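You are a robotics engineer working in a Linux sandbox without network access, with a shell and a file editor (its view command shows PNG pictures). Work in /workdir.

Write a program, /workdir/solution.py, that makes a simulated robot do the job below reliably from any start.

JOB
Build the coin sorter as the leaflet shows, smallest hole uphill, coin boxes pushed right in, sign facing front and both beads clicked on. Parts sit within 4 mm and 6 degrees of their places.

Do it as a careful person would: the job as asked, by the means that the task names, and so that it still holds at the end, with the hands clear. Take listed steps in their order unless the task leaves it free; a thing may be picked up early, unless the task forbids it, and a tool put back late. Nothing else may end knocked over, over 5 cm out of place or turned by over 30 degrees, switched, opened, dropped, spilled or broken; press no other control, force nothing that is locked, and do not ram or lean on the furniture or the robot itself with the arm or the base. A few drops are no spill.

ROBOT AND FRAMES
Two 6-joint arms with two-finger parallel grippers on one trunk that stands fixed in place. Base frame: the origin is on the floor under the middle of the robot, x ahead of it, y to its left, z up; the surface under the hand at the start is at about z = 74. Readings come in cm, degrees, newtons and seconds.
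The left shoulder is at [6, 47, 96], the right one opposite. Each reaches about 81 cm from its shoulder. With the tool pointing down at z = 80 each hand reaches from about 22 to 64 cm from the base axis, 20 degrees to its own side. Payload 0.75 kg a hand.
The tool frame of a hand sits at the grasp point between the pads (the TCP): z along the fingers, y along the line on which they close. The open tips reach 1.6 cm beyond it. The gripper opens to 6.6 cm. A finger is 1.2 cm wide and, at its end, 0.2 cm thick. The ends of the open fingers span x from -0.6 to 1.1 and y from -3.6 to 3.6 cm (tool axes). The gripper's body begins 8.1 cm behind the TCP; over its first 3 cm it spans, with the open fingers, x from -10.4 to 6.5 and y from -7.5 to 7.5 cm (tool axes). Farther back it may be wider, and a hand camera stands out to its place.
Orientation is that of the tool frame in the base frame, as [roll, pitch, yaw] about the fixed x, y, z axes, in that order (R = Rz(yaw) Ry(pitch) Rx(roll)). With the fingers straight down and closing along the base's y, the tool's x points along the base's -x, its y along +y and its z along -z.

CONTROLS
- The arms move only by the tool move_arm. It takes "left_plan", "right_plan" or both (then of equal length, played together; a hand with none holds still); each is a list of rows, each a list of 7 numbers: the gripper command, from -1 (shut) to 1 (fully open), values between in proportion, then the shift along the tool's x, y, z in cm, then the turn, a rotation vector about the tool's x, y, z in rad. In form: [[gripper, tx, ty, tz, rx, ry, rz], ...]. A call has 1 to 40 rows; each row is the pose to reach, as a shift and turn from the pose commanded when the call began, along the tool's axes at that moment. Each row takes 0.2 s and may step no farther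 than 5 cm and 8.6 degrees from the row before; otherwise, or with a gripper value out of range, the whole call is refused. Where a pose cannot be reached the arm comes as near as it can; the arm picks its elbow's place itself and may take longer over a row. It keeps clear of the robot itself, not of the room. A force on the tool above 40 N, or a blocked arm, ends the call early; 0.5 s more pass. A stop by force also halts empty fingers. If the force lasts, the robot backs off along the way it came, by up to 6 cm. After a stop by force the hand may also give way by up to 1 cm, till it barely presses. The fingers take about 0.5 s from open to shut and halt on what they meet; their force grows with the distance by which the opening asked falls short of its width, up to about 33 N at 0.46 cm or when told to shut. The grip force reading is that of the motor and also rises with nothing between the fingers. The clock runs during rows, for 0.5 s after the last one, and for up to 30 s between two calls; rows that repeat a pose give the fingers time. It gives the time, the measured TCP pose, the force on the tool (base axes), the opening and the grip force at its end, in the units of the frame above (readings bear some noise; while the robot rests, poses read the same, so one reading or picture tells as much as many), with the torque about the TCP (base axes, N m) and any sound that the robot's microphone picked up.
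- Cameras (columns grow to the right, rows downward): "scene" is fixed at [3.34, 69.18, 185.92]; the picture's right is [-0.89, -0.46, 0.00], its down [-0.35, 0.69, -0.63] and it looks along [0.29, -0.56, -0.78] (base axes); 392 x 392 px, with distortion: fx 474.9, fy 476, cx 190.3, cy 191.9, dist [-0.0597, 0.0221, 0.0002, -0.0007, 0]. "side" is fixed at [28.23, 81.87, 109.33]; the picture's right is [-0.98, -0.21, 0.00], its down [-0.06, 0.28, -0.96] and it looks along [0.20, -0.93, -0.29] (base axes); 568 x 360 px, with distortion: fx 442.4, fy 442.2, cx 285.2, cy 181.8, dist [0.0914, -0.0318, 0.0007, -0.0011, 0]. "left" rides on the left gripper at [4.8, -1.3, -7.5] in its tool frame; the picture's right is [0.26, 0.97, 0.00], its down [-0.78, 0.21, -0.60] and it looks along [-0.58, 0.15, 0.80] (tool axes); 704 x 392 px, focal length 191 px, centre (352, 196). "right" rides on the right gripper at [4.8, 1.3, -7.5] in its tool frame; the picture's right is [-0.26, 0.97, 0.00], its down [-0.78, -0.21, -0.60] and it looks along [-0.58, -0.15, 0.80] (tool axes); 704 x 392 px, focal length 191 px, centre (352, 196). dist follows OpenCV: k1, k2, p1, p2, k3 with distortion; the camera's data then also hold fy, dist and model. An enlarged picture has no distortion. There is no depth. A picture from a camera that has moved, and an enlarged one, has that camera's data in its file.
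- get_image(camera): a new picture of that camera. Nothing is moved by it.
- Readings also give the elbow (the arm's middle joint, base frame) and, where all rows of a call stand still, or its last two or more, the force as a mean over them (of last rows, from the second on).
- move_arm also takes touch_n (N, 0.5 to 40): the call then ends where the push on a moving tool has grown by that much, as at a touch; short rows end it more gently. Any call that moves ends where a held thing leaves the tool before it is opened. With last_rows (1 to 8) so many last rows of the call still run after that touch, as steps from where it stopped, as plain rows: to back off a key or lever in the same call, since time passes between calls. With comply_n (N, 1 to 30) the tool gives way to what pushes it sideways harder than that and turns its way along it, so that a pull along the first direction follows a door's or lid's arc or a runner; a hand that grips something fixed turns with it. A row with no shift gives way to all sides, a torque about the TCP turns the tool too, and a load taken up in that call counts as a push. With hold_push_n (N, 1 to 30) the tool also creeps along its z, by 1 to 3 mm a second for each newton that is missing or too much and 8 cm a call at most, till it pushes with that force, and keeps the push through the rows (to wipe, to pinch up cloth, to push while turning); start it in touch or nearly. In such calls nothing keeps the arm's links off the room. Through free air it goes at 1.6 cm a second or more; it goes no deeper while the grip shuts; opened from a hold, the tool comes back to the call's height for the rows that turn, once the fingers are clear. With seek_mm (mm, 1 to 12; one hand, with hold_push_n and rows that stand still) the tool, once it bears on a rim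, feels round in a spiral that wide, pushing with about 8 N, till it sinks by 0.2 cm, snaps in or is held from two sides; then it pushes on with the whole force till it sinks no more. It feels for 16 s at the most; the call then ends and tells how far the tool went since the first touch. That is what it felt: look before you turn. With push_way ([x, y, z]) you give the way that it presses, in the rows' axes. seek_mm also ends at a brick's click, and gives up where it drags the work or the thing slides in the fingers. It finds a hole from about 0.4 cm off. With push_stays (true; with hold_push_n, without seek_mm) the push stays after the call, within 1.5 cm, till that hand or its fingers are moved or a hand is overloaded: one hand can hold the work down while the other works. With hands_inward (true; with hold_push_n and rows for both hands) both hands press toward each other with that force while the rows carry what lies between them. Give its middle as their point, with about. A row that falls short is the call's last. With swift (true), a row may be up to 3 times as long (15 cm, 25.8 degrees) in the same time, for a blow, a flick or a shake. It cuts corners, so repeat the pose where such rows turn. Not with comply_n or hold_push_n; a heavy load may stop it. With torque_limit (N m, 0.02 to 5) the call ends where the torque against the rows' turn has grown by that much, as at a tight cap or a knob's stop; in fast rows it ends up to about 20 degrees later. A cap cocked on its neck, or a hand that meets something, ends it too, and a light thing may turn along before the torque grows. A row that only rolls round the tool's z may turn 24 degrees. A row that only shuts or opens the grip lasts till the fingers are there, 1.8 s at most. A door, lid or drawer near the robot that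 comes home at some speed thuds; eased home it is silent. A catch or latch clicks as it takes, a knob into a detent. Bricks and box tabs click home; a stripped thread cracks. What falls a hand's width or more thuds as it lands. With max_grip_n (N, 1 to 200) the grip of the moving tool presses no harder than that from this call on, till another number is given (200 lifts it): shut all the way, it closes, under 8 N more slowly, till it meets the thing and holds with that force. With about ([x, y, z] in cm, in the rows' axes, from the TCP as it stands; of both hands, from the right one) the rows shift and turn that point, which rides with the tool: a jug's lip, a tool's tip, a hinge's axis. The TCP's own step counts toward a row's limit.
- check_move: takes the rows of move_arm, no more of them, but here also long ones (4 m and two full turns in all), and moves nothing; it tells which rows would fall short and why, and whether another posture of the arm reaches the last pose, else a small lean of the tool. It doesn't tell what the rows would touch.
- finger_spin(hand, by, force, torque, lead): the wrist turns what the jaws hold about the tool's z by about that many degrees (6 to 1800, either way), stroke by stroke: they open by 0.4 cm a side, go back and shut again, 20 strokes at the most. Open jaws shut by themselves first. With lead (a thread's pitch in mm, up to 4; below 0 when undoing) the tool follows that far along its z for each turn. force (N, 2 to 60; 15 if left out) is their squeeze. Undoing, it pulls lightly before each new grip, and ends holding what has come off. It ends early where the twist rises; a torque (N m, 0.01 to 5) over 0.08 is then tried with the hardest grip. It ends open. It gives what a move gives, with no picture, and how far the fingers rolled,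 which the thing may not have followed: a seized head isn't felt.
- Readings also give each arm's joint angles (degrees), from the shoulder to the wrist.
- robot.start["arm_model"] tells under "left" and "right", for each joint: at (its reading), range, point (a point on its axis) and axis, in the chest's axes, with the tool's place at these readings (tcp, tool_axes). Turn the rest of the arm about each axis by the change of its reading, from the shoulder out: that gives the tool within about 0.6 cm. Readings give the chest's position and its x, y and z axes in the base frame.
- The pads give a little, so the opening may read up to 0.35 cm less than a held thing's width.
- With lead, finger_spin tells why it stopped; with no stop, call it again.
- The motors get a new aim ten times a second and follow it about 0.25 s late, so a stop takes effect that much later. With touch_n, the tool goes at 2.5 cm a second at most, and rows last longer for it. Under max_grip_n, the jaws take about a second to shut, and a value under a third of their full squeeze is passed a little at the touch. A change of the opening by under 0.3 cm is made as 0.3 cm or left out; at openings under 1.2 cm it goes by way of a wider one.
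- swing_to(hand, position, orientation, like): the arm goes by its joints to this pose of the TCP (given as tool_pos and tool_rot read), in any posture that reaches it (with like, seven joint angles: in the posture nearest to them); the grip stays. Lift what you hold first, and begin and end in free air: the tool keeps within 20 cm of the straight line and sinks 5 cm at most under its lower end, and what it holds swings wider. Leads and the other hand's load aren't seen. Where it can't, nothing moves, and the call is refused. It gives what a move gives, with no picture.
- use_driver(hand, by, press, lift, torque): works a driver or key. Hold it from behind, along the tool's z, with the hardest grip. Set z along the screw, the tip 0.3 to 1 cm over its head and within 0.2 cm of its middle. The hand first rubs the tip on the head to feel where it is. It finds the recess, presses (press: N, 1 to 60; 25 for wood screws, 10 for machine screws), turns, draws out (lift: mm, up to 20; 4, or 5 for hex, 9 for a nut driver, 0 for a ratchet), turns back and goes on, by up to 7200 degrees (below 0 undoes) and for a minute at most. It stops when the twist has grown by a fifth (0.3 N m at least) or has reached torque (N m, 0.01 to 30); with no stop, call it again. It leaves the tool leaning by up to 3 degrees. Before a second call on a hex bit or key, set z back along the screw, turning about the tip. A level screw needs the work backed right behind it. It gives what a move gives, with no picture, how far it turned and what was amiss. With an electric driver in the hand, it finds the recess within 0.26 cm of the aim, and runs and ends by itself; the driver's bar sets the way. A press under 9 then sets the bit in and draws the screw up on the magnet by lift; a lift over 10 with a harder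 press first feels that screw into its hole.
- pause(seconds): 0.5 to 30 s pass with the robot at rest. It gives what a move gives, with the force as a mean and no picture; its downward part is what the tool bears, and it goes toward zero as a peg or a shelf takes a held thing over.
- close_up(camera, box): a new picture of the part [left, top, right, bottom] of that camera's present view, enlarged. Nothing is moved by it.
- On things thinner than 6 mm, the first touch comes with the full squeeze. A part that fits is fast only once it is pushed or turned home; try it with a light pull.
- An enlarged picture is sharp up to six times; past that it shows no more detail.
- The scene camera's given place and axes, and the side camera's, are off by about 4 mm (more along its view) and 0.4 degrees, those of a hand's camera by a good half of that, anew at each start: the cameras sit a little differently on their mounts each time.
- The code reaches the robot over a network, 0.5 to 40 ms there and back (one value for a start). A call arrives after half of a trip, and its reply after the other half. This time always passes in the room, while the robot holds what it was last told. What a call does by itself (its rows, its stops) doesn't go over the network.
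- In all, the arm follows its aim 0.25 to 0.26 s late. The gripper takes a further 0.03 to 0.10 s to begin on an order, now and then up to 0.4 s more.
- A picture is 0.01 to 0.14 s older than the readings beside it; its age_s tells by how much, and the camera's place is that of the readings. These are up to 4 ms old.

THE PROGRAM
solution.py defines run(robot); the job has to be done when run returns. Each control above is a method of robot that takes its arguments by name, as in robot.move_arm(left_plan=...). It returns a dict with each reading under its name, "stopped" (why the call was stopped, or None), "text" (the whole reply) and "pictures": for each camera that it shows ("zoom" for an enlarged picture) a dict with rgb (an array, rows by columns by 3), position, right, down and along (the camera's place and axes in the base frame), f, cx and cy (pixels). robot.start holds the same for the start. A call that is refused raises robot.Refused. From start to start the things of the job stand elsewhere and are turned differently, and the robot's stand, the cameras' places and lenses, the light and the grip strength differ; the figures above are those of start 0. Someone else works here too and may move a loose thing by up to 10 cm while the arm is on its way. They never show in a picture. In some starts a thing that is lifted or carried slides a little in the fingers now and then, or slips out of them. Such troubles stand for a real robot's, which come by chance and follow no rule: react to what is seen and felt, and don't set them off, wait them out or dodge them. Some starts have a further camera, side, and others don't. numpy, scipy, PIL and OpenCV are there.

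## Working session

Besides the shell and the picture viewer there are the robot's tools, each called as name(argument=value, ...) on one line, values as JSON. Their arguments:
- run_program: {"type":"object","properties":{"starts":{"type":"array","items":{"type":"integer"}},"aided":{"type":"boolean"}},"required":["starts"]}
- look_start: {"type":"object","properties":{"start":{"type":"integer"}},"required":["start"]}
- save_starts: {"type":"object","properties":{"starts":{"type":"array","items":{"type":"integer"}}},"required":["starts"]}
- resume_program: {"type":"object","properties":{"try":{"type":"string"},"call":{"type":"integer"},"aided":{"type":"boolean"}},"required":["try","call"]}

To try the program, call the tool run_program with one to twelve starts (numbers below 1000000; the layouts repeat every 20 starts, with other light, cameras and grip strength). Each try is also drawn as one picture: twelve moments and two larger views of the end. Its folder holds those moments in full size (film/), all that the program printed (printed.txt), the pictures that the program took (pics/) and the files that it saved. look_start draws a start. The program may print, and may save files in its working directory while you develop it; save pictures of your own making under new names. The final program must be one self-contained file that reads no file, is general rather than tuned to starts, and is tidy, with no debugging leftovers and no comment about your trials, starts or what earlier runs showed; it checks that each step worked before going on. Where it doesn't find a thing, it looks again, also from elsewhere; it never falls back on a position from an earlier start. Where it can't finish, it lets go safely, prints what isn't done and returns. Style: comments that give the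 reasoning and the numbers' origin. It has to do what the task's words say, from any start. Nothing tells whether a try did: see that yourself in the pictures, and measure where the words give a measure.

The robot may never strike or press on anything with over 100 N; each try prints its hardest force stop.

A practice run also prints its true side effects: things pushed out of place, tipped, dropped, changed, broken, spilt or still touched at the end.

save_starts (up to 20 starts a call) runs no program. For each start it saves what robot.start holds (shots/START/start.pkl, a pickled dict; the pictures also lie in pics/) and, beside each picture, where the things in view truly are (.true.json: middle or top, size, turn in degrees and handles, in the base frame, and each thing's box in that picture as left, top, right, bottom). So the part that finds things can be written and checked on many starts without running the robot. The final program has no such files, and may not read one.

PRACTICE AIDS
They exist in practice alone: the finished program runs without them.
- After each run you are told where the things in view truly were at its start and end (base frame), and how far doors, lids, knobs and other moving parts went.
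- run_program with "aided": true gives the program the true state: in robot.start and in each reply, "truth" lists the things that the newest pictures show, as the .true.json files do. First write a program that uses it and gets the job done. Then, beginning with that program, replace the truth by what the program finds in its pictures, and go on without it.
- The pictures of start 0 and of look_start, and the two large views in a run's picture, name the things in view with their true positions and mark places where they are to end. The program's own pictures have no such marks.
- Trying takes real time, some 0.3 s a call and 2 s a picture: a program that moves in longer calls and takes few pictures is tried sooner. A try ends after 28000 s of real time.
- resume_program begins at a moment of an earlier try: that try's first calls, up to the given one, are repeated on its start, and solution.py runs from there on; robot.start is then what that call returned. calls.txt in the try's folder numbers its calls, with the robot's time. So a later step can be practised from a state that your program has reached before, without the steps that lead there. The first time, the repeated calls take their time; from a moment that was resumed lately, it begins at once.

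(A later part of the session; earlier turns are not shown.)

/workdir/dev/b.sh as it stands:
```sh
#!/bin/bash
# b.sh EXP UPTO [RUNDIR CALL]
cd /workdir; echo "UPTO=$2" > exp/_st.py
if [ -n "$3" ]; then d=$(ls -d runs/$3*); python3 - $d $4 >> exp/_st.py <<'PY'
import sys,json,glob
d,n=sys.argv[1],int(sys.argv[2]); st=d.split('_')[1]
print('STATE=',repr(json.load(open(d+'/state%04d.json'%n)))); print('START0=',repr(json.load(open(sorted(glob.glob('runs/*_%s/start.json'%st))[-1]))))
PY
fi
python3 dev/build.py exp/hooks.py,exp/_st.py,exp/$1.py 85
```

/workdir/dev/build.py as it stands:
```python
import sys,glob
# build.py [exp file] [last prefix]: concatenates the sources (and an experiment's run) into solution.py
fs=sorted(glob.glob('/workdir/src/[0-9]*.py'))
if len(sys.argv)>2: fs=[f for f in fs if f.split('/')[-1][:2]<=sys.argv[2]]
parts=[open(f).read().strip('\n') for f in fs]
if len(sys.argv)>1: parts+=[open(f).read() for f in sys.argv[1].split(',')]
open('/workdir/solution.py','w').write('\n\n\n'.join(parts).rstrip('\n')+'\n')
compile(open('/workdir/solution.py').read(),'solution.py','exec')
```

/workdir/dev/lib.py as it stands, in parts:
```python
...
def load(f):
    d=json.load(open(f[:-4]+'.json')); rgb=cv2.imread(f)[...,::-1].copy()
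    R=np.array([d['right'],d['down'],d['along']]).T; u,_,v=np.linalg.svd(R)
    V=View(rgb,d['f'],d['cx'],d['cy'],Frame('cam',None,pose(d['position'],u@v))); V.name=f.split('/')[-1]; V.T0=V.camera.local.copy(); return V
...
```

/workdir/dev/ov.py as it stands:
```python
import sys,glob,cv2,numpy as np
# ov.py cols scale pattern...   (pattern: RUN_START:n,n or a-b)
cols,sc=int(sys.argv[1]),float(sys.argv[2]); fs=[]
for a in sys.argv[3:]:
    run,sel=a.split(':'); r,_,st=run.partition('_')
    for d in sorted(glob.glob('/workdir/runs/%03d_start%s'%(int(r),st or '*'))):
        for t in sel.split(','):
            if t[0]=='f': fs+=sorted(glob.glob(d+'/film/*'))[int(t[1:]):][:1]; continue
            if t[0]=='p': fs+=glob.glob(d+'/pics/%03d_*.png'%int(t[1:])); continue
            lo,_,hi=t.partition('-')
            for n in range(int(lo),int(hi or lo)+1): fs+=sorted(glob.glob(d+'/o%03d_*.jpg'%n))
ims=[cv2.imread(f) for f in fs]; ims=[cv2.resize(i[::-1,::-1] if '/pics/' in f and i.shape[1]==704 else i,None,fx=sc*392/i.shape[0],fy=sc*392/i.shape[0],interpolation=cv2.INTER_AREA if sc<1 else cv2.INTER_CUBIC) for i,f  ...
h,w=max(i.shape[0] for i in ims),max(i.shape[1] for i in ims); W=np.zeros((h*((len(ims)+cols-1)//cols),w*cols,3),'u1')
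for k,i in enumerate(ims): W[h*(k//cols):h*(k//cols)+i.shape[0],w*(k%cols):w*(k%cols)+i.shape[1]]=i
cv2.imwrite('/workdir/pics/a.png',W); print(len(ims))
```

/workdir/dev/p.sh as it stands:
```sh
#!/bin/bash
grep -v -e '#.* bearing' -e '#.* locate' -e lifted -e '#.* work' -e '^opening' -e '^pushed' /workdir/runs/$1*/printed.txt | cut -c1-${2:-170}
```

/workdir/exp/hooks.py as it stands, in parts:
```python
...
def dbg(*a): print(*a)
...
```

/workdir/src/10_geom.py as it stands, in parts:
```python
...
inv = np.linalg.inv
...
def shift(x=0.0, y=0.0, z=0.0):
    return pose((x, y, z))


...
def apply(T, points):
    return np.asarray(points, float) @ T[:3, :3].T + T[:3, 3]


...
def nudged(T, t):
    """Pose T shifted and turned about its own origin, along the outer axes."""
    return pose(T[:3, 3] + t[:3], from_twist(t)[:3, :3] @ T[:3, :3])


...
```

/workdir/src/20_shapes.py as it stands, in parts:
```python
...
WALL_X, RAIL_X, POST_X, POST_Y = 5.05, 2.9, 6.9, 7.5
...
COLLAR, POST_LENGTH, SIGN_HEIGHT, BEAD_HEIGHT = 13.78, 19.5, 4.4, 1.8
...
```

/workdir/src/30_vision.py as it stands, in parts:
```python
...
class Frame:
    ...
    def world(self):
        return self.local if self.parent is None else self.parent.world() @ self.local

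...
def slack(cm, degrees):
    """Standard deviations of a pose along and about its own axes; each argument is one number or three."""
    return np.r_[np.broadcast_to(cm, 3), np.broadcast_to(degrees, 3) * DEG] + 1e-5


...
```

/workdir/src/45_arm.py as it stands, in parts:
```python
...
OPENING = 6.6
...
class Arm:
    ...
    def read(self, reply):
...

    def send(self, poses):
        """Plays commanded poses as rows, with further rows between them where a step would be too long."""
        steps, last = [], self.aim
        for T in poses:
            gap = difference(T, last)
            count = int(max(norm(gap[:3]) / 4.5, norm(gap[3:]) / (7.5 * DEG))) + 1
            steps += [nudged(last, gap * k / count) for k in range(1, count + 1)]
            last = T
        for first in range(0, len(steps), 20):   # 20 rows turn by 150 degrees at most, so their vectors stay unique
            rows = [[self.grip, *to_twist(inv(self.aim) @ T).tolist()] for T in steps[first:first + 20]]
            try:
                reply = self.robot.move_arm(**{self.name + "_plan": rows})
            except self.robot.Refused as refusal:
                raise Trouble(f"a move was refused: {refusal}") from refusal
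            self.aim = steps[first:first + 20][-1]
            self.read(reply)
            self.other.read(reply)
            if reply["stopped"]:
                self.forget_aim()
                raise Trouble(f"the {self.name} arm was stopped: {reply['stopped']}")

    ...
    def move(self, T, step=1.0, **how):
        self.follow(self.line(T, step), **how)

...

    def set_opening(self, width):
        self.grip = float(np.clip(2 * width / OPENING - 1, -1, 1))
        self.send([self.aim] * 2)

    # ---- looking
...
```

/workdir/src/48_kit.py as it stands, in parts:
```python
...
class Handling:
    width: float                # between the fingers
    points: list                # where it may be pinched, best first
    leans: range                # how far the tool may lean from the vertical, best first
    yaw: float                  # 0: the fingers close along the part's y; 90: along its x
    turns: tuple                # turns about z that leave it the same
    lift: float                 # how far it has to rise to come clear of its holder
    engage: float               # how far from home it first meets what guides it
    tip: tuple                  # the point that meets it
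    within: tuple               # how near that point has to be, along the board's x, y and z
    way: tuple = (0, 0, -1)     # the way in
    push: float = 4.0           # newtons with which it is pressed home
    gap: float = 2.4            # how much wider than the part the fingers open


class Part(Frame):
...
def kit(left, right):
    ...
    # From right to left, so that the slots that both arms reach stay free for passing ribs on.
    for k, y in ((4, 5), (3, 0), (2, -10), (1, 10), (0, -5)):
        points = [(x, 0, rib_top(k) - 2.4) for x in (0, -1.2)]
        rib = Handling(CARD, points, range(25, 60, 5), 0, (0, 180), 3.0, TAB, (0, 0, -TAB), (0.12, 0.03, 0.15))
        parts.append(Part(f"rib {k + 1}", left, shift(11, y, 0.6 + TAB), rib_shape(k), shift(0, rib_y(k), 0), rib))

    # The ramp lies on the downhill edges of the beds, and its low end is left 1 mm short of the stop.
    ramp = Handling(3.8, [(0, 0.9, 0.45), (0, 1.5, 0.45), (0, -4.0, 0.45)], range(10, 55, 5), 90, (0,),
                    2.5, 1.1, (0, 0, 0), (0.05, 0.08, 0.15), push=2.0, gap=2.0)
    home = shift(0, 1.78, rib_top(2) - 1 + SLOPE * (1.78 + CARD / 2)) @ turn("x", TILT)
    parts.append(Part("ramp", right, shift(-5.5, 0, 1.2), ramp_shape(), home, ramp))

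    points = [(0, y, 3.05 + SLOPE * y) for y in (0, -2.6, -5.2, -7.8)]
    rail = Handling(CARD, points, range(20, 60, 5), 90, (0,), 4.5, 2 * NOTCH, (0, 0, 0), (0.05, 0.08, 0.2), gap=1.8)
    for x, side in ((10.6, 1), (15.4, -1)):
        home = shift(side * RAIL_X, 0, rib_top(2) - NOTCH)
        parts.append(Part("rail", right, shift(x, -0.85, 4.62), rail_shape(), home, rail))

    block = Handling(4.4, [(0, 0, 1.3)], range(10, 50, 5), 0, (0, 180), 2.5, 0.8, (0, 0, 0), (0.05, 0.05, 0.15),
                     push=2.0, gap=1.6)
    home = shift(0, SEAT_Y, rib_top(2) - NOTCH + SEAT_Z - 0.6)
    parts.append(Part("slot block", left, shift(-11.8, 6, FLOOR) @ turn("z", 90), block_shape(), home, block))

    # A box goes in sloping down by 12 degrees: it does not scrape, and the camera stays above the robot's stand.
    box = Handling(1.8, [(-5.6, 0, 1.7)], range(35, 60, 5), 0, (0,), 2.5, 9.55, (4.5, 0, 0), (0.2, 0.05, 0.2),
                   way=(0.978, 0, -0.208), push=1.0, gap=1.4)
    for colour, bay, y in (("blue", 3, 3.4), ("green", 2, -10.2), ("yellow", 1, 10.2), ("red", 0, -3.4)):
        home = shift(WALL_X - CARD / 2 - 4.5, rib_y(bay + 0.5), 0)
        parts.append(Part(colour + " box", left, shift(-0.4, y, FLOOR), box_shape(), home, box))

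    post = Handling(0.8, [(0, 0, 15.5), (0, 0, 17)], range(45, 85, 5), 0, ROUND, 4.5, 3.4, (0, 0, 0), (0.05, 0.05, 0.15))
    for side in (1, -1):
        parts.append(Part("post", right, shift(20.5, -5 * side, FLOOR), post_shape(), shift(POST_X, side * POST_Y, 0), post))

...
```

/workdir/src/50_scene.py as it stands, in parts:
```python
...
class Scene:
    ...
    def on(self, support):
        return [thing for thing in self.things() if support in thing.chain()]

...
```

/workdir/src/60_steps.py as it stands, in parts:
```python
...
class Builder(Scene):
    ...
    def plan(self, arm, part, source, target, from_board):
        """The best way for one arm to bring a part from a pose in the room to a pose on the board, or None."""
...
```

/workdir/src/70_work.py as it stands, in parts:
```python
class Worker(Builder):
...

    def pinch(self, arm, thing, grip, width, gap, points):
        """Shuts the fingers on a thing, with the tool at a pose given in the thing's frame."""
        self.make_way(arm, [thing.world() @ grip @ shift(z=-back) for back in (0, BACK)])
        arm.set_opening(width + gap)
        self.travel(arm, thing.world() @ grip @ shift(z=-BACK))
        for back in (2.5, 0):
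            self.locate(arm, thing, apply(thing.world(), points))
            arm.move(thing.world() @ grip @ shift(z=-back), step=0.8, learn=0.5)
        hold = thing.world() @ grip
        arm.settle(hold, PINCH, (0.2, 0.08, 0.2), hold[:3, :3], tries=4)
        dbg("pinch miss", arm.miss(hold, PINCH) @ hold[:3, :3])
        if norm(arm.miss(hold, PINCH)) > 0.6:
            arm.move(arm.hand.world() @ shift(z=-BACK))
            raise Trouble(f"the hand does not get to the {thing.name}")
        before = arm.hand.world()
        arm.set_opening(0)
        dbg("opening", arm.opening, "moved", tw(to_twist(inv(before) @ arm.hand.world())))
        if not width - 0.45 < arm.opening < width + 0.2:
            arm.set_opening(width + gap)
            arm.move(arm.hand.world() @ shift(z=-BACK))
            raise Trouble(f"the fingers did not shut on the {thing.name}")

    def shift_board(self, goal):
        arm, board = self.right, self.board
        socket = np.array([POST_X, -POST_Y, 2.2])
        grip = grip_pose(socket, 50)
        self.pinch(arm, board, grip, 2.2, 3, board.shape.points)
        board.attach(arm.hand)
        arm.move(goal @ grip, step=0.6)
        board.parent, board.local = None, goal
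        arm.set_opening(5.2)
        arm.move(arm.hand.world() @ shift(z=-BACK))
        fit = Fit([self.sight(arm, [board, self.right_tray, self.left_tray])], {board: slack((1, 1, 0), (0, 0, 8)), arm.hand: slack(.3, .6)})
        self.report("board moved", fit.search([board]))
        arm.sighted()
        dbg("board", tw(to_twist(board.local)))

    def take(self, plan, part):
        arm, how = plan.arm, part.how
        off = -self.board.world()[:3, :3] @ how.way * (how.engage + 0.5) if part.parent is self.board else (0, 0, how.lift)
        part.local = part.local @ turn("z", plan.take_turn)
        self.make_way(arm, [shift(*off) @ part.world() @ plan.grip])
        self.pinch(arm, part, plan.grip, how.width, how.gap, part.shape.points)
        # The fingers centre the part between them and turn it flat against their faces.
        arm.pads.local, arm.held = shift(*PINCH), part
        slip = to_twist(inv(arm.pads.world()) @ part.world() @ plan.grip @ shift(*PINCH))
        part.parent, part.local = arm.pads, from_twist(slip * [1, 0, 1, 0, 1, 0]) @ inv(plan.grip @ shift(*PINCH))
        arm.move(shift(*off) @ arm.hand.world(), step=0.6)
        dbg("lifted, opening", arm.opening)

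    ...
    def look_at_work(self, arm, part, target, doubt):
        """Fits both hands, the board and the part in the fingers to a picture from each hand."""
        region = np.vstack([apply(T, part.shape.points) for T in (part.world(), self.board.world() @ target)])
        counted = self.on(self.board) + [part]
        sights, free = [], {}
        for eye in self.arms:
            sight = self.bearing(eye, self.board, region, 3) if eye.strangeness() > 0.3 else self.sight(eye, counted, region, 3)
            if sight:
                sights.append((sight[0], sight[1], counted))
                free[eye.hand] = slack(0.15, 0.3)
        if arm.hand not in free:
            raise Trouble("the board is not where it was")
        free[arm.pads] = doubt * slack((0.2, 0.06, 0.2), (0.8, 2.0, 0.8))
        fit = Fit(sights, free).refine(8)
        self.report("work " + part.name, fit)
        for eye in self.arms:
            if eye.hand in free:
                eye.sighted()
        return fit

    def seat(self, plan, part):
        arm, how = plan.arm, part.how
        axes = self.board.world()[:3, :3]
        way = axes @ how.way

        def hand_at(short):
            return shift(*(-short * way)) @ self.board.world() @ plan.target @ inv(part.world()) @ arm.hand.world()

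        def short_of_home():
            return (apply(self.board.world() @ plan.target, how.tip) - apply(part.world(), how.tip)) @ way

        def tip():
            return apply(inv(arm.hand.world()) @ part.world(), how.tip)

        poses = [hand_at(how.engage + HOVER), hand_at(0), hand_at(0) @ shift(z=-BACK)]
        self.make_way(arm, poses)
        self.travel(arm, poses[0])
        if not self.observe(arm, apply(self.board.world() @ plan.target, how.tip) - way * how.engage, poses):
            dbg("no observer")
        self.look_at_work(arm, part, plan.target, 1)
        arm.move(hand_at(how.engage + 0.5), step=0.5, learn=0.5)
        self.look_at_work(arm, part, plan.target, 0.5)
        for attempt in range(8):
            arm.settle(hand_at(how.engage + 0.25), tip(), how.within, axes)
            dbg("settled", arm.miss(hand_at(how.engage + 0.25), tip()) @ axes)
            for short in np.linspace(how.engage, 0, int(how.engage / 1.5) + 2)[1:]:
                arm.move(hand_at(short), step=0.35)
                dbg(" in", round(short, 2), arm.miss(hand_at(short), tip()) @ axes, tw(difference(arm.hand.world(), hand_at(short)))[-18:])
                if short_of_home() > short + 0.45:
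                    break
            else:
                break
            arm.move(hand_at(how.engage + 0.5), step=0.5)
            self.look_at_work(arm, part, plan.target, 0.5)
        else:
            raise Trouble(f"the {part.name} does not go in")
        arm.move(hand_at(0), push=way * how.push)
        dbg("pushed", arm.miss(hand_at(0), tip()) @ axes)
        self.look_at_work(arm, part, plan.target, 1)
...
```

```bash
cd /workdir && dev/p.sh 018 | head -150
```

```text
== rail right lean 30 [ 0.   -2.6   2.59] to [2.9  0.   7.92]
pinch miss [ 0.15  0.06 -0.01]
settled [-0.04  0.06 -0.05]
 in 2.4 [0.12 0.14 0.07] 6 0.36 -0.02 0.05]
 in 1.2 [0.25 0.36 0.7 ]  1.07 -0.21 -0.27]
settled [0.05 0.05 0.13]
 in 2.4 [0.09 0.08 0.13]  0.23 -0.18 -0.06]
 in 1.2 [0.06 0.   0.08]  0.16 -0.23 -0.08]
 in 0.0 [0.08 0.01 0.02]  0.09 -0.27 -0.19]
seen [ 0.09 0.1 -0.01 0.35 0.2 -0.01]
left at [ 0.05 -0.01 0.01 -0.51 -1.75 -0.35]
-- checkpoint 383 clock 627 cpu 8
== rail right lean 20 [ 0.   -7.8   1.67] to [-2.9   0.    7.92]
pinch miss [0.06 0.04 0.1 ]
settled [-0.   -0.02 -0.12]
 in 2.4 [-0.03 -0.02 -0.  ] 2 0.14 0.04 -0.05]
 in 1.2 [-0.02 -0.02 -0.  ] 2 0.11 0.01 -0.23]
 in 0.0 [0.08 0.02 0.06] 05 0.1 -0.1 -0.15]
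seen [ 0.07 0.05 0.07 0.41 0.66 -0.06]
left at [0.01 0.06 0.01 0.09 1.01 0.36]
-- checkpoint 417 clock 683 cpu 14
== slot block left lean 35 [0.  0.  1.3] to [ 0.   10.6  13.14]
pinch miss [-0.01  0.    0.02]
settled [-0.01 -0.01 -0.11]
 in 0.0 [ 0.02 -0.05  0.06]  -0.05 0.12 -0.25]
seen [ 0.06 0.03 0.08 0.32 -1.23 -0.14]
left at [-0.02 0.03 -0.01 -0.09 0.47 -0.13]
-- checkpoint 449 clock 732 cpu 20
== blue box left lean 50 [-5.6  0.   1.7] to [0.25 7.8  0.  ]
pinch miss [0.01 0.08 0.07]
   TEXT 459 ['heard: crack']
settled [ 0.02 -0.01  0.11]
 in 8.19 [-0.02  0.1  -0.  ] 2 0.29 -0.08 0.07]
 in 6.82 [0.06 0.2  0.16] 4 0.18 -0.09 0.01]
 in 5.46 [ 0.18  0.13 -0.03] 4 0.23 -0.04 0.12]
 in 4.09 [0.09 0.1  0.  ] 1 0.32 -0.08 0.11]
 in 2.73 [-0.02 -0.08  0.03] 1 0.35 -0.11 0.02]
 in 1.36 [0.15 0.12 0.07] 6 0.33 -0.04 0.15]
 in 0.0 [0.16 0.01 0.23]  0.39 -0.27 -0.06]
seen [ 0.24 0.08 0.27 1.07 -1.87 -0.23]
left at [ 0.09 -0.02 0.03 -0.31 0.25 0.22]
-- checkpoint 485 clock 800 cpu 28
== blue box right lean 45 [-5.6  0.   1.7] to [ 0.25 -7.8   0.  ]
pinch miss [ 0.15  0.08 -0.02]
TROUBLE the fingers did not shut on the blue box
```

```bash
cd /workdir && python3 dev/ov.py 2 1.2 18_1:144,148,150,156 && python3 - <<'EOF'
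import json
for t in json.load(open('/workdir/start0/pics/000_left.true.json')) if __import__('os').path.exists('/workdir/start0/pics/000_left.true.json') else []: print(t)
import glob
f=glob.glob('/workdir/shots/0/pics/*side.true.json')[0]
d=json.load(open(f)); d=d if isinstance(d,list) else d.get('things',d)
seen=set()
for t in d:
    k=t.get('name')
    if k not in seen: print(t)
    seen.add(k)
EOF
```

```text
6
{'name': 'stop wall', 'centre': [38.4, -37.7, 77.7], 'size': [21.4, 0.6, 6.3], 'yaw': -85.0, 'tilt': 0, 'foot_top_z': [74.6, 80.9], 'box': [341, 149, 344, 186]}
{'name': 'upright rib', 'centre': [56.0, 18.7, 81.0], 'size': [0.6, 9.2, 12.8], 'yaw': -90.0, 'tilt': 0, 'foot_top_z': [74.6, 87.4], 'box': [172, 190, 231, 262]}
{'name': 'holed ramp', 'centre': [32.9, -38.2, 75.6], 'size': [23.6, 3.8, 0.9], 'yaw': -85.0, 'tilt': 0, 'foot_top_z': [75.2, 76.1], 'box': [354, 163, 372, 191]}
{'name': 'side rail', 'centre': [53.7, -36.2, 80.0], 'size': [25.3, 0.6, 10.3], 'yaw': -85.0, 'tilt': 0, 'foot_top_z': [74.9, 85.2], 'box': [280, 145, 293, 173]}
{'name': 'coin slot block', 'centre': [33.2, 29.7, 75.6], 'size': [4.4, 6.4, 2.4], 'yaw': 0.0, 'tilt': 0, 'foot_top_z': [74.4, 76.8], 'box': [313, 291, 352, 335]}
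{'name': 'coin box', 'centre': [43.7, 20.3, 76.1], 'size': [4.3, 10.8, 3.4], 'yaw': -90.0, 'tilt': 0, 'foot_top_z': [74.4, 77.8], 'box': [236, 250, 308, 286]}
{'name': 'sign post', 'centre': [58.3, -30.8, 84.1], 'size': [1.6, 1.6, 19.5], 'yaw': -85.0, 'tilt': 0, 'foot_top_z': [74.4, 93.9], 'box': [263, 110, 269, 171]}
```

View /workdir/pics/a.png

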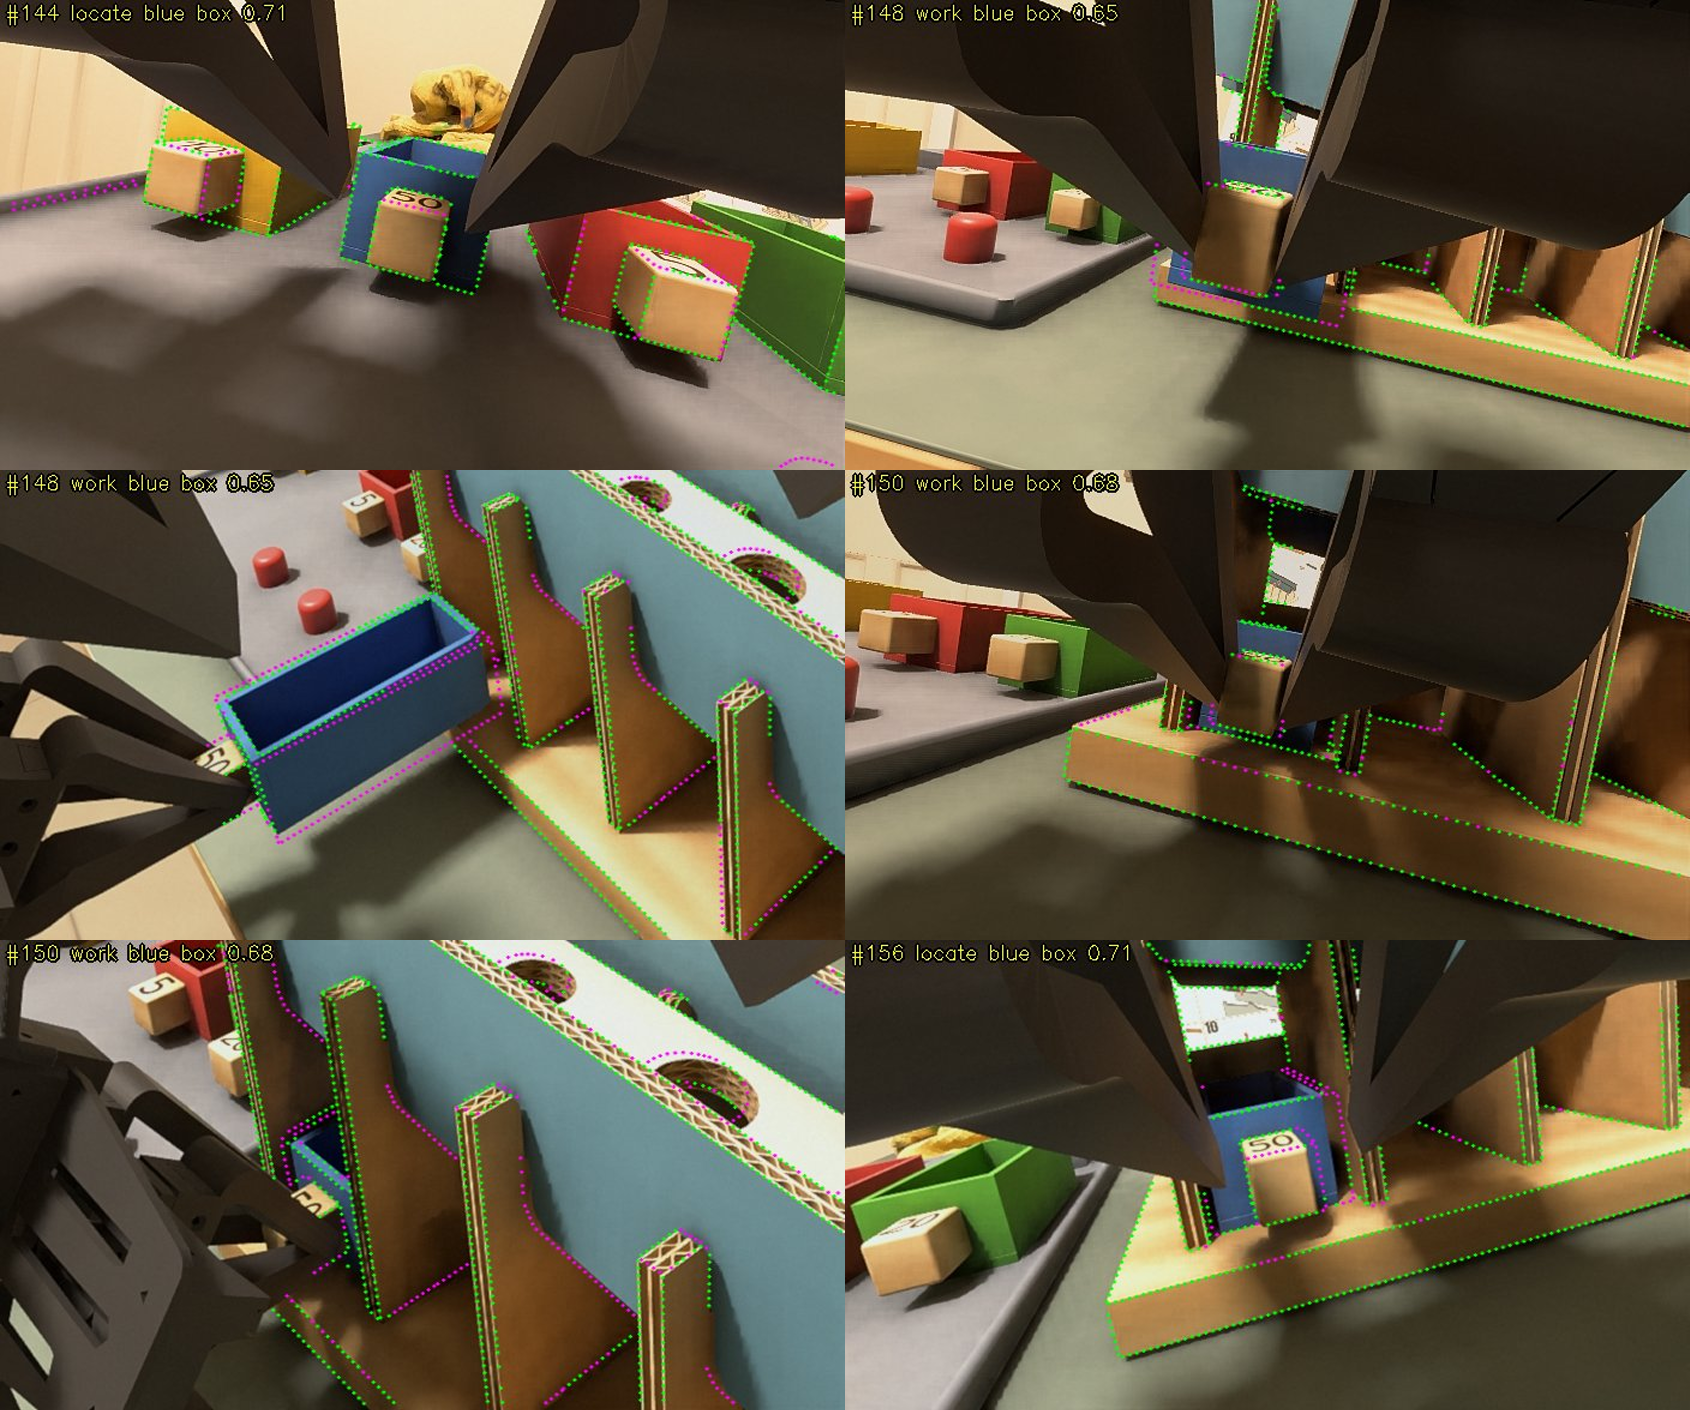

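```bash
cd /workdir && python3 - <<'EOF'
def sub(f,a,b):
    s=open(f).read(); assert s.count(a)==1,(f,a,s.count(a)); open(f,'w').write(s.replace(a,b))
sub('src/48_kit.py','''    gap: float = 2.4            # how much wider than the part the fingers open
''','''    gap: float = 2.4            # how much wider than the part the fingers open
    squeeze: float = 200.0      # newtons of grip at most; 200 is no limit
''')
sub('src/48_kit.py','push=1.0, gap=1.4)','push=1.0, gap=1.4, squeeze=8.0)')
sub('src/48_kit.py','push=2.0, gap=2.0)','push=2.0, gap=2.0, squeeze=20.0)')
sub('src/48_kit.py','push=2.0, gap=1.6)','push=2.0, gap=1.6, squeeze=20.0)')
sub('src/45_arm.py','def send(self, poses):','def send(self, poses, **options):')
sub('src/45_arm.py','self.robot.move_arm(**{self.name + "_plan": rows})','self.robot.move_arm(**{self.name + "_plan": rows}, **options)')
sub('src/45_arm.py','''    def set_opening(self, width):
        self.grip = float(np.clip(2 * width / OPENING - 1, -1, 1))
        self.send([self.aim] * 2)
''','''    def set_opening(self, width, **options):
        self.grip = float(np.clip(2 * width / OPENING - 1, -1, 1))
        self.send([self.aim] * 2, **options)

    def shut(self, squeeze):
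        self.set_opening(0, max_grip_n=squeeze)
        for _ in range(4):   # under a limit the fingers shut slowly
            before = self.opening
            self.send([self.aim])
            if abs(self.opening - before) < 0.03:
                break
''')
sub('src/70_work.py','def pinch(self, arm, thing, grip, width, gap, points):','def pinch(self, arm, thing, grip, width, gap, squeeze, points):')
sub('src/70_work.py','        arm.set_opening(0)\n','        arm.shut(squeeze)\n')
sub('src/70_work.py','grip, 2.2, 3, board','grip, 2.2, 3, 200, board')
sub('src/70_work.py','how.gap, part.shape.points)','how.gap, how.squeeze, part.shape.points)')
sub('src/70_work.py','''        free[arm.pads] =''','''        if part.name in ("sign", "bead"):
            free.update({post: doubt * slack(0.02, (0.5, 0.5, 0)) for post in self.on(self.board) if post.name == "post"})
        free[arm.pads] =''')
sub('src/70_work.py','''        def hand_at(short):
            return shift(*(-short * way)) @ self.board.world() @ plan.target @ inv(part.world()) @ arm.hand.world()

        def short_of_home():
            return (apply(self.board.world() @ plan.target, how.tip) - apply(part.world(), how.tip)) @ way
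''','''        def hand_at(short):
            return shift(*(-short * way)) @ self.goal(part, plan.target) @ inv(part.world()) @ arm.hand.world()

        def short_of_home():
            return (apply(self.goal(part, plan.target), how.tip) - apply(part.world(), how.tip)) @ way
''')
sub('src/70_work.py','''    def seat(self, plan, part):''','''    def goal(self, part, target):
        """A place on the board as a pose in the room. The sign and the beads go by where the posts' tips are."""
        if part.name in ("sign", "bead") and target[2, 3] >= COLLAR and abs(target[0, 3] - POST_X) < 1:
            posts = [post for post in self.on(self.board) if post.name == "post"]
            sides = np.array([np.sign(post.local[1, 3]) for post in posts])
            off = np.array([(apply(post.local, (0, 0, POST_LENGTH)) - post.home[:3, 3]) * [1, 1, 0] for post in posts])
            if part.name == "sign":
                target = nudged(target, np.r_[off.mean(0), 0, 0, -sides @ off[:, 0] / (2 * POST_Y)])
            else:
                target = shift(*off[np.argmax(sides * target[1, 3])]) @ target
        return self.board.world() @ target

    def seat(self, plan, part):''')
sub('src/70_work.py','''                arm.move(hand_at(short), step=0.35)
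''','''                trail = arm.trail
                arm.move(hand_at(short), step=0.35, learn=0.4)
''')
sub('src/70_work.py','''                if short_of_home() > short + 0.45:
''','''                if short_of_home() > short + 0.45:
                    arm.trail = trail
''')
sub('src/70_work.py','''        self.look_at_work(arm, part, plan.target, 1)
        dbg("seen"''','''        self.look_at_work(arm, part, plan.target, 1)
        dbg("force", arm.robot.last[arm.name + "_wrist_force"])
        dbg("seen"''')
EOF
dev/b.sh e5 30 018_start1 449
```

```text
(no output)
```

resume_program(try="018_start1", call=449)

```text
start 1: the program ran to its end; ended at 869 s after 70 calls; force stops 0; side effects: cs box blue is still touched; picture: runs/019_start1/film.png
truly, at the start (base frame, cm): stop wall middle [47.6, -36.7, 77.7], turned -93.0 degrees; upright rib middle [66.0, 18.7, 81.0], turned -90.0 degrees; upright rib middle [66.0, 33.7, 80.5], turned -90.0 degrees; upright rib middle [66.0, 13.7, 80.1], turned -90.0 degrees; upright rib middle [66.0, 23.7, 79.6], turned -90.0 degrees; upright rib middle [66.0, 28.7, 79.6], turned -90.0 degrees; holed ramp middle [42.1, -36.4, 75.6], turned -93.0 degrees; side rail middle [63.0, -37.5, 80.0], turned -93.0 degrees; side rail middle [58.2, -37.3, 80.0], turned -93.0 degrees; coin slot block middle [43.2, 29.7, 75.6], turned 0.0 degrees; coin box middle [53.7, 20.3, 76.1], turned -90.0 degrees; coin box middle [53.7, 33.9, 76.1], turned -90.0 degrees; coin box middle [53.7, 13.5, 76.1], turned -90.0 degrees; coin box middle [53.7, 27.1, 76.1], turned -90.0 degrees; sign post middle [68.4, -32.8, 84.1], turned -93.0 degrees; sign post middle [67.8, -42.8, 84.1], turned -93.0 degrees
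truly, at the end (base frame, cm): stop wall middle [58.3, -4.0, 77.6], turned -79.0 degrees; upright rib middle [51.4, 5.2, 81.0], turned -79.0 degrees; upright rib middle [52.5, 0.1, 80.6], turned -79.0 degrees; upright rib middle [53.5, -5.0, 80.2], turned -79.0 degrees; upright rib middle [54.6, -10.1, 80.0], turned -80.0 degrees; upright rib middle [55.7, -15.2, 80.2], turned -78.0 degrees; holed ramp middle [53.6, -3.3, 85.6], turned -77.0 degrees; side rail middle [50.9, -4.5, 85.8], turned -77.0 degrees; side rail middle [56.6, -3.5, 85.1], turned -77.0 degrees; coin slot block middle [51.9, 5.7, 90.2], turned -80.0 degrees; coin box middle [53.7, 20.3, 76.1], turned -90.0 degrees; coin box middle [53.7, 33.9, 76.1], turned -90.0 degrees; coin box middle [53.7, 13.5, 76.1], turned -90.0 degrees; coin box middle [47.9, -13.3, 78.5], turned -91.0 degrees; sign post middle [68.0, -32.9, 84.1], turned -93.0 degrees; sign post middle [67.4, -42.8, 84.1], turned -93.0 degrees
-0.14 -0.14]
 in 1.36 [-0.21 -0.03 -0.09] 8 -0.28 0.08 0.12]
 in 0.0 [0.16 0.02 0.15] -0.14 -0.17 -0.04]
pushed [ 0.16 -0.02  0.14]
  #149 bearing 0.74/379 left ha[ 0.05 0.04 0.08 -0.46 -0.1 -0.38] board[-0.  -0.  0.  0.  0.  -0.02]
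  #150 work blue box 0.69/1579 left ha[ 0.  -0.01 0.  -0.04 -0.02 -0.03] right h[-0.04 -0.13 0.12 -0.16 0.03 -0.28] pads[-0.01 -0.  0.01 -0.14 0.14 -0.02] blue box 0.72/185
force [-3.1, 7.1, 4.3]
seen [ 0.21 0.12 0.05 0.21 -0.07 0.46]
  #151 bearing 0.67/728 left ha[-0.02 0.08 0.08 0.53 -0.19 0.16] board[-0.01 -0.01 0.  0.  0.  0.07]
  #152 locate blue box 0.82/725 left ha[-0.02 0.02 -0.08 -0.03 0.26 0.02] blue bo[ 0.13 0.13 0.04 -0.14 0.14 0.25] blue box 0.81/179
left at [ 0.13 0.13 0.04 -0.14 0.14 0.25]
-- checkpoint 484 clock 798 cpu 9
== blue box right lean 45 [-5.6  0.   1.7] to [ 0.25 -7.8   0.  ]
  #153 bearing 0.83/799 right h[ 0.06 -0.  0.01 -0.16 -0.55 -0.04] board[ 0.  0.  0.  -0.  0.  -0.02]
  #154 locate blue box 0.84/783 right h[ 0.  0.01 0.01 0.04 -0.04 0.02] blue bo[-0.01 0.01 0.01 0.22 -0.16 -0.12] blue box 0.83/163
  #155 bearing 0.77/741 right h[-0.03 -0.01 0.02 0.08 0.15 0.01] board[-0.01 0.  -0.  0.  -0.  0.02]
  #156 locate blue box 0.77/724 right h[ 0.  0.01 0.02 0.07 -0.05 0.02] blue bo[ 0.02 -0.01 -0.01 0.04 -0.09 -0.25] blue box 0.79/149
pinch miss [ 0.08 -0.03 -0.01]
opening 1.75 moved [-0.06 0.07 0.12 -0.12 0.1  0.07]
lifted, opening 1.75
  #157 bearing 0.77/818 left ha[-0.08 -0.27 -0.04 -0.3  0.06 -0.58] board[ 0.01 0.01 -0.  -0.  0.  -0.06]
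  #158 bearing 0.89/372 right h[-0.17 -0.08 0.11 -0.63 0.21 -0.57] board[-0.01 0.  -0.  -0.  -0.  -0.04]
  #159 work blue box 0.80/1491 left ha[ 0.01 0.01 -0.  0.04 -0.02 0.03] right h[ 0.06 0.06 -0.05 0.16 -0.01 0.19] pads[-0.03 -0.01 0.08 -0.32 -0.62 0.14] blue box 0.77/330
  #160 work blue box 0.78/1628 left ha[-0.01 -0.02 -0.02 -0.08 0.01 0.04] right h[-0.02 0.  0.08 0.02 -0.24 -0.13] pads[ 0.01 0.01 -0.03 -0.04 0.07 0.09] blue box 0.73/434
settled [-0.07  0.03 -0.17]
 in 8.19 [0.07 0.   0.07] 05 0.1 -0.12 0.18]
 in 6.82 [-0.11  0.14  0.04]  -0.09 -0.12 0.22]
 in 5.46 [-0.12 -0.12 -0.1 ] -0.22 -0.12 -0.18]
 in 4.09 [-0.04 -0.41 -0.14]  -0.2  0.29 -0.26]
 in 2.73 [ 0.05 -0.06 -0.04] 1 -0.18 0.2 -0.29]
 in 1.36 [ 0.01  0.09 -0.05] 3 -0.03 0.09 0.12]
 in 0.0 [-0.19  0.23 -0.03] 01 0.03 0.1  0.37]
pushed [-0.06  0.23 -0.03]
  #161 bearing 0.28/295 right h[ 0.43 0.5 -0.06 0.27 3.29 2.42] board[ 0.04 -0.06 0.  -0.  -0.  0.38]
TROUBLE the board is not where it was
```

```bash
cd /workdir && dev/p.sh 019 | grep -v '^ in [2-9]' | head -150
```

```text
== blue box left lean 50 [-5.6  0.   1.7] to [0.25 7.8  0.  ]
pinch miss [-0.18  0.04  0.06]
settled [-0.05  0.03 -0.05]
 in 1.36 [-0.21 -0.03 -0.09] 8 -0.28 0.08 0.12]
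 in 0.0 [0.16 0.02 0.15] -0.14 -0.17 -0.04]
force [-3.1, 7.1, 4.3]
seen [ 0.21 0.12 0.05 0.21 -0.07 0.46]
left at [ 0.13 0.13 0.04 -0.14 0.14 0.25]
-- checkpoint 484 clock 798 cpu 9
== blue box right lean 45 [-5.6  0.   1.7] to [ 0.25 -7.8   0.  ]
pinch miss [ 0.08 -0.03 -0.01]
settled [-0.07  0.03 -0.17]
 in 1.36 [ 0.01  0.09 -0.05] 3 -0.03 0.09 0.12]
 in 0.0 [-0.19  0.23 -0.03] 01 0.03 0.1  0.37]
TROUBLE the board is not where it was
```

```bash
cd /workdir && grep -n -e '^ in' -e '#14[0-9]' runs/019_start1/printed.txt | cut -c1-220 | head -20; python3 dev/ov.py 2 1.2 19_1:148,160,161,f11
```

```text
2:  #141 bearing 0.71/786 left ha[ 0.38 0.03 -0.3  0.31 -0.47 0.22] left tr[ 0.01 -0.  0.  0.  0.  0.01]
3:  #142 locate blue box 0.72/781 left ha[-0.  -0.06 -0.01 -0.28 0.  -0.05] blue bo[ 0.03 -0.01 -0.01 -0.12 -0.22 0.31] blue box 0.91/144
4:  #143 bearing 0.68/535 left ha[ 0.01 0.14 -0.01 0.04 -0.02 0.29] left tr[ 0.  -0.01 -0.  -0.  0.  0.04]
5:  #144 locate blue box 0.71/532 left ha[ 0.01 0.09 -0.02 0.42 -0.01 0.19] blue bo[-0.01 0.03 0.01 0.  -0.05 -0.44] blue box 0.86/154
9:  #145 bearing 0.89/413 left ha[ 0.4 -0.25 0.01 -0.06 0.44 -0.41] board[ 0.01 0.01 0.  0.  0.  -0.03]
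10:  #146 bearing 0.72/891 right h[ 0.09 0.2 -0.21 0.52 -0.1  0.21] board[ 0.02 0.01 -0.  0.  0.  0.05]
11:  #147 work blue box 0.77/1635 left ha[ 0.02 -0.04 0.01 -0.11 -0.05 -0.13] right h[ 0.  -0.02 0.01 -0.06 -0.05 0.05] pads[-0.15 -0.01 0.08 0.38 0.26 0.55] blue box 0.79/345
12:  #148 work blue box 0.76/1718 left ha[-0.02 0.07 -0.02 0.04 -0.03 0.07] right h[ 0.05 0.02 -0.  -0.02 -0.22 0.05] pads[-0.02 0.03 0.06 0.29 -0.28 0.29] blue box 0.78/439
14: in 8.19 [-0.05  0.02  0.01] 2 0.19 0.09 -0.26]
15: in 6.82 [-0.08 -0.05 -0.03] 2 0.17 0.26 -0.25]
16: in 5.46 [0.13 0.01 0.22] -0.08 -0.34 -0.09]
17: in 4.09 [ 0.11 -0.01 -0.06] 8 0.18 -0.11 0.14]
18: in 2.73 [ 0.01 -0.14  0.04]  0.14 -0.14 -0.14]
19: in 1.36 [-0.21 -0.03 -0.09] 8 -0.28 0.08 0.12]
20: in 0.0 [0.16 0.02 0.15] -0.14 -0.17 -0.04]
22:  #149 bearing 0.74/379 left ha[ 0.05 0.04 0.08 -0.46 -0.1 -0.38] board[-0.  -0.  0.  0.  0.  -0.02]
43: in 8.19 [0.07 0.   0.07] 05 0.1 -0.12 0.18]
44: in 6.82 [-0.11  0.14  0.04]  -0.09 -0.12 0.22]
45: in 5.46 [-0.12 -0.12 -0.1 ] -0.22 -0.12 -0.18]
46: in 4.09 [-0.04 -0.41 -0.14]  -0.2  0.29 -0.26]
6
```

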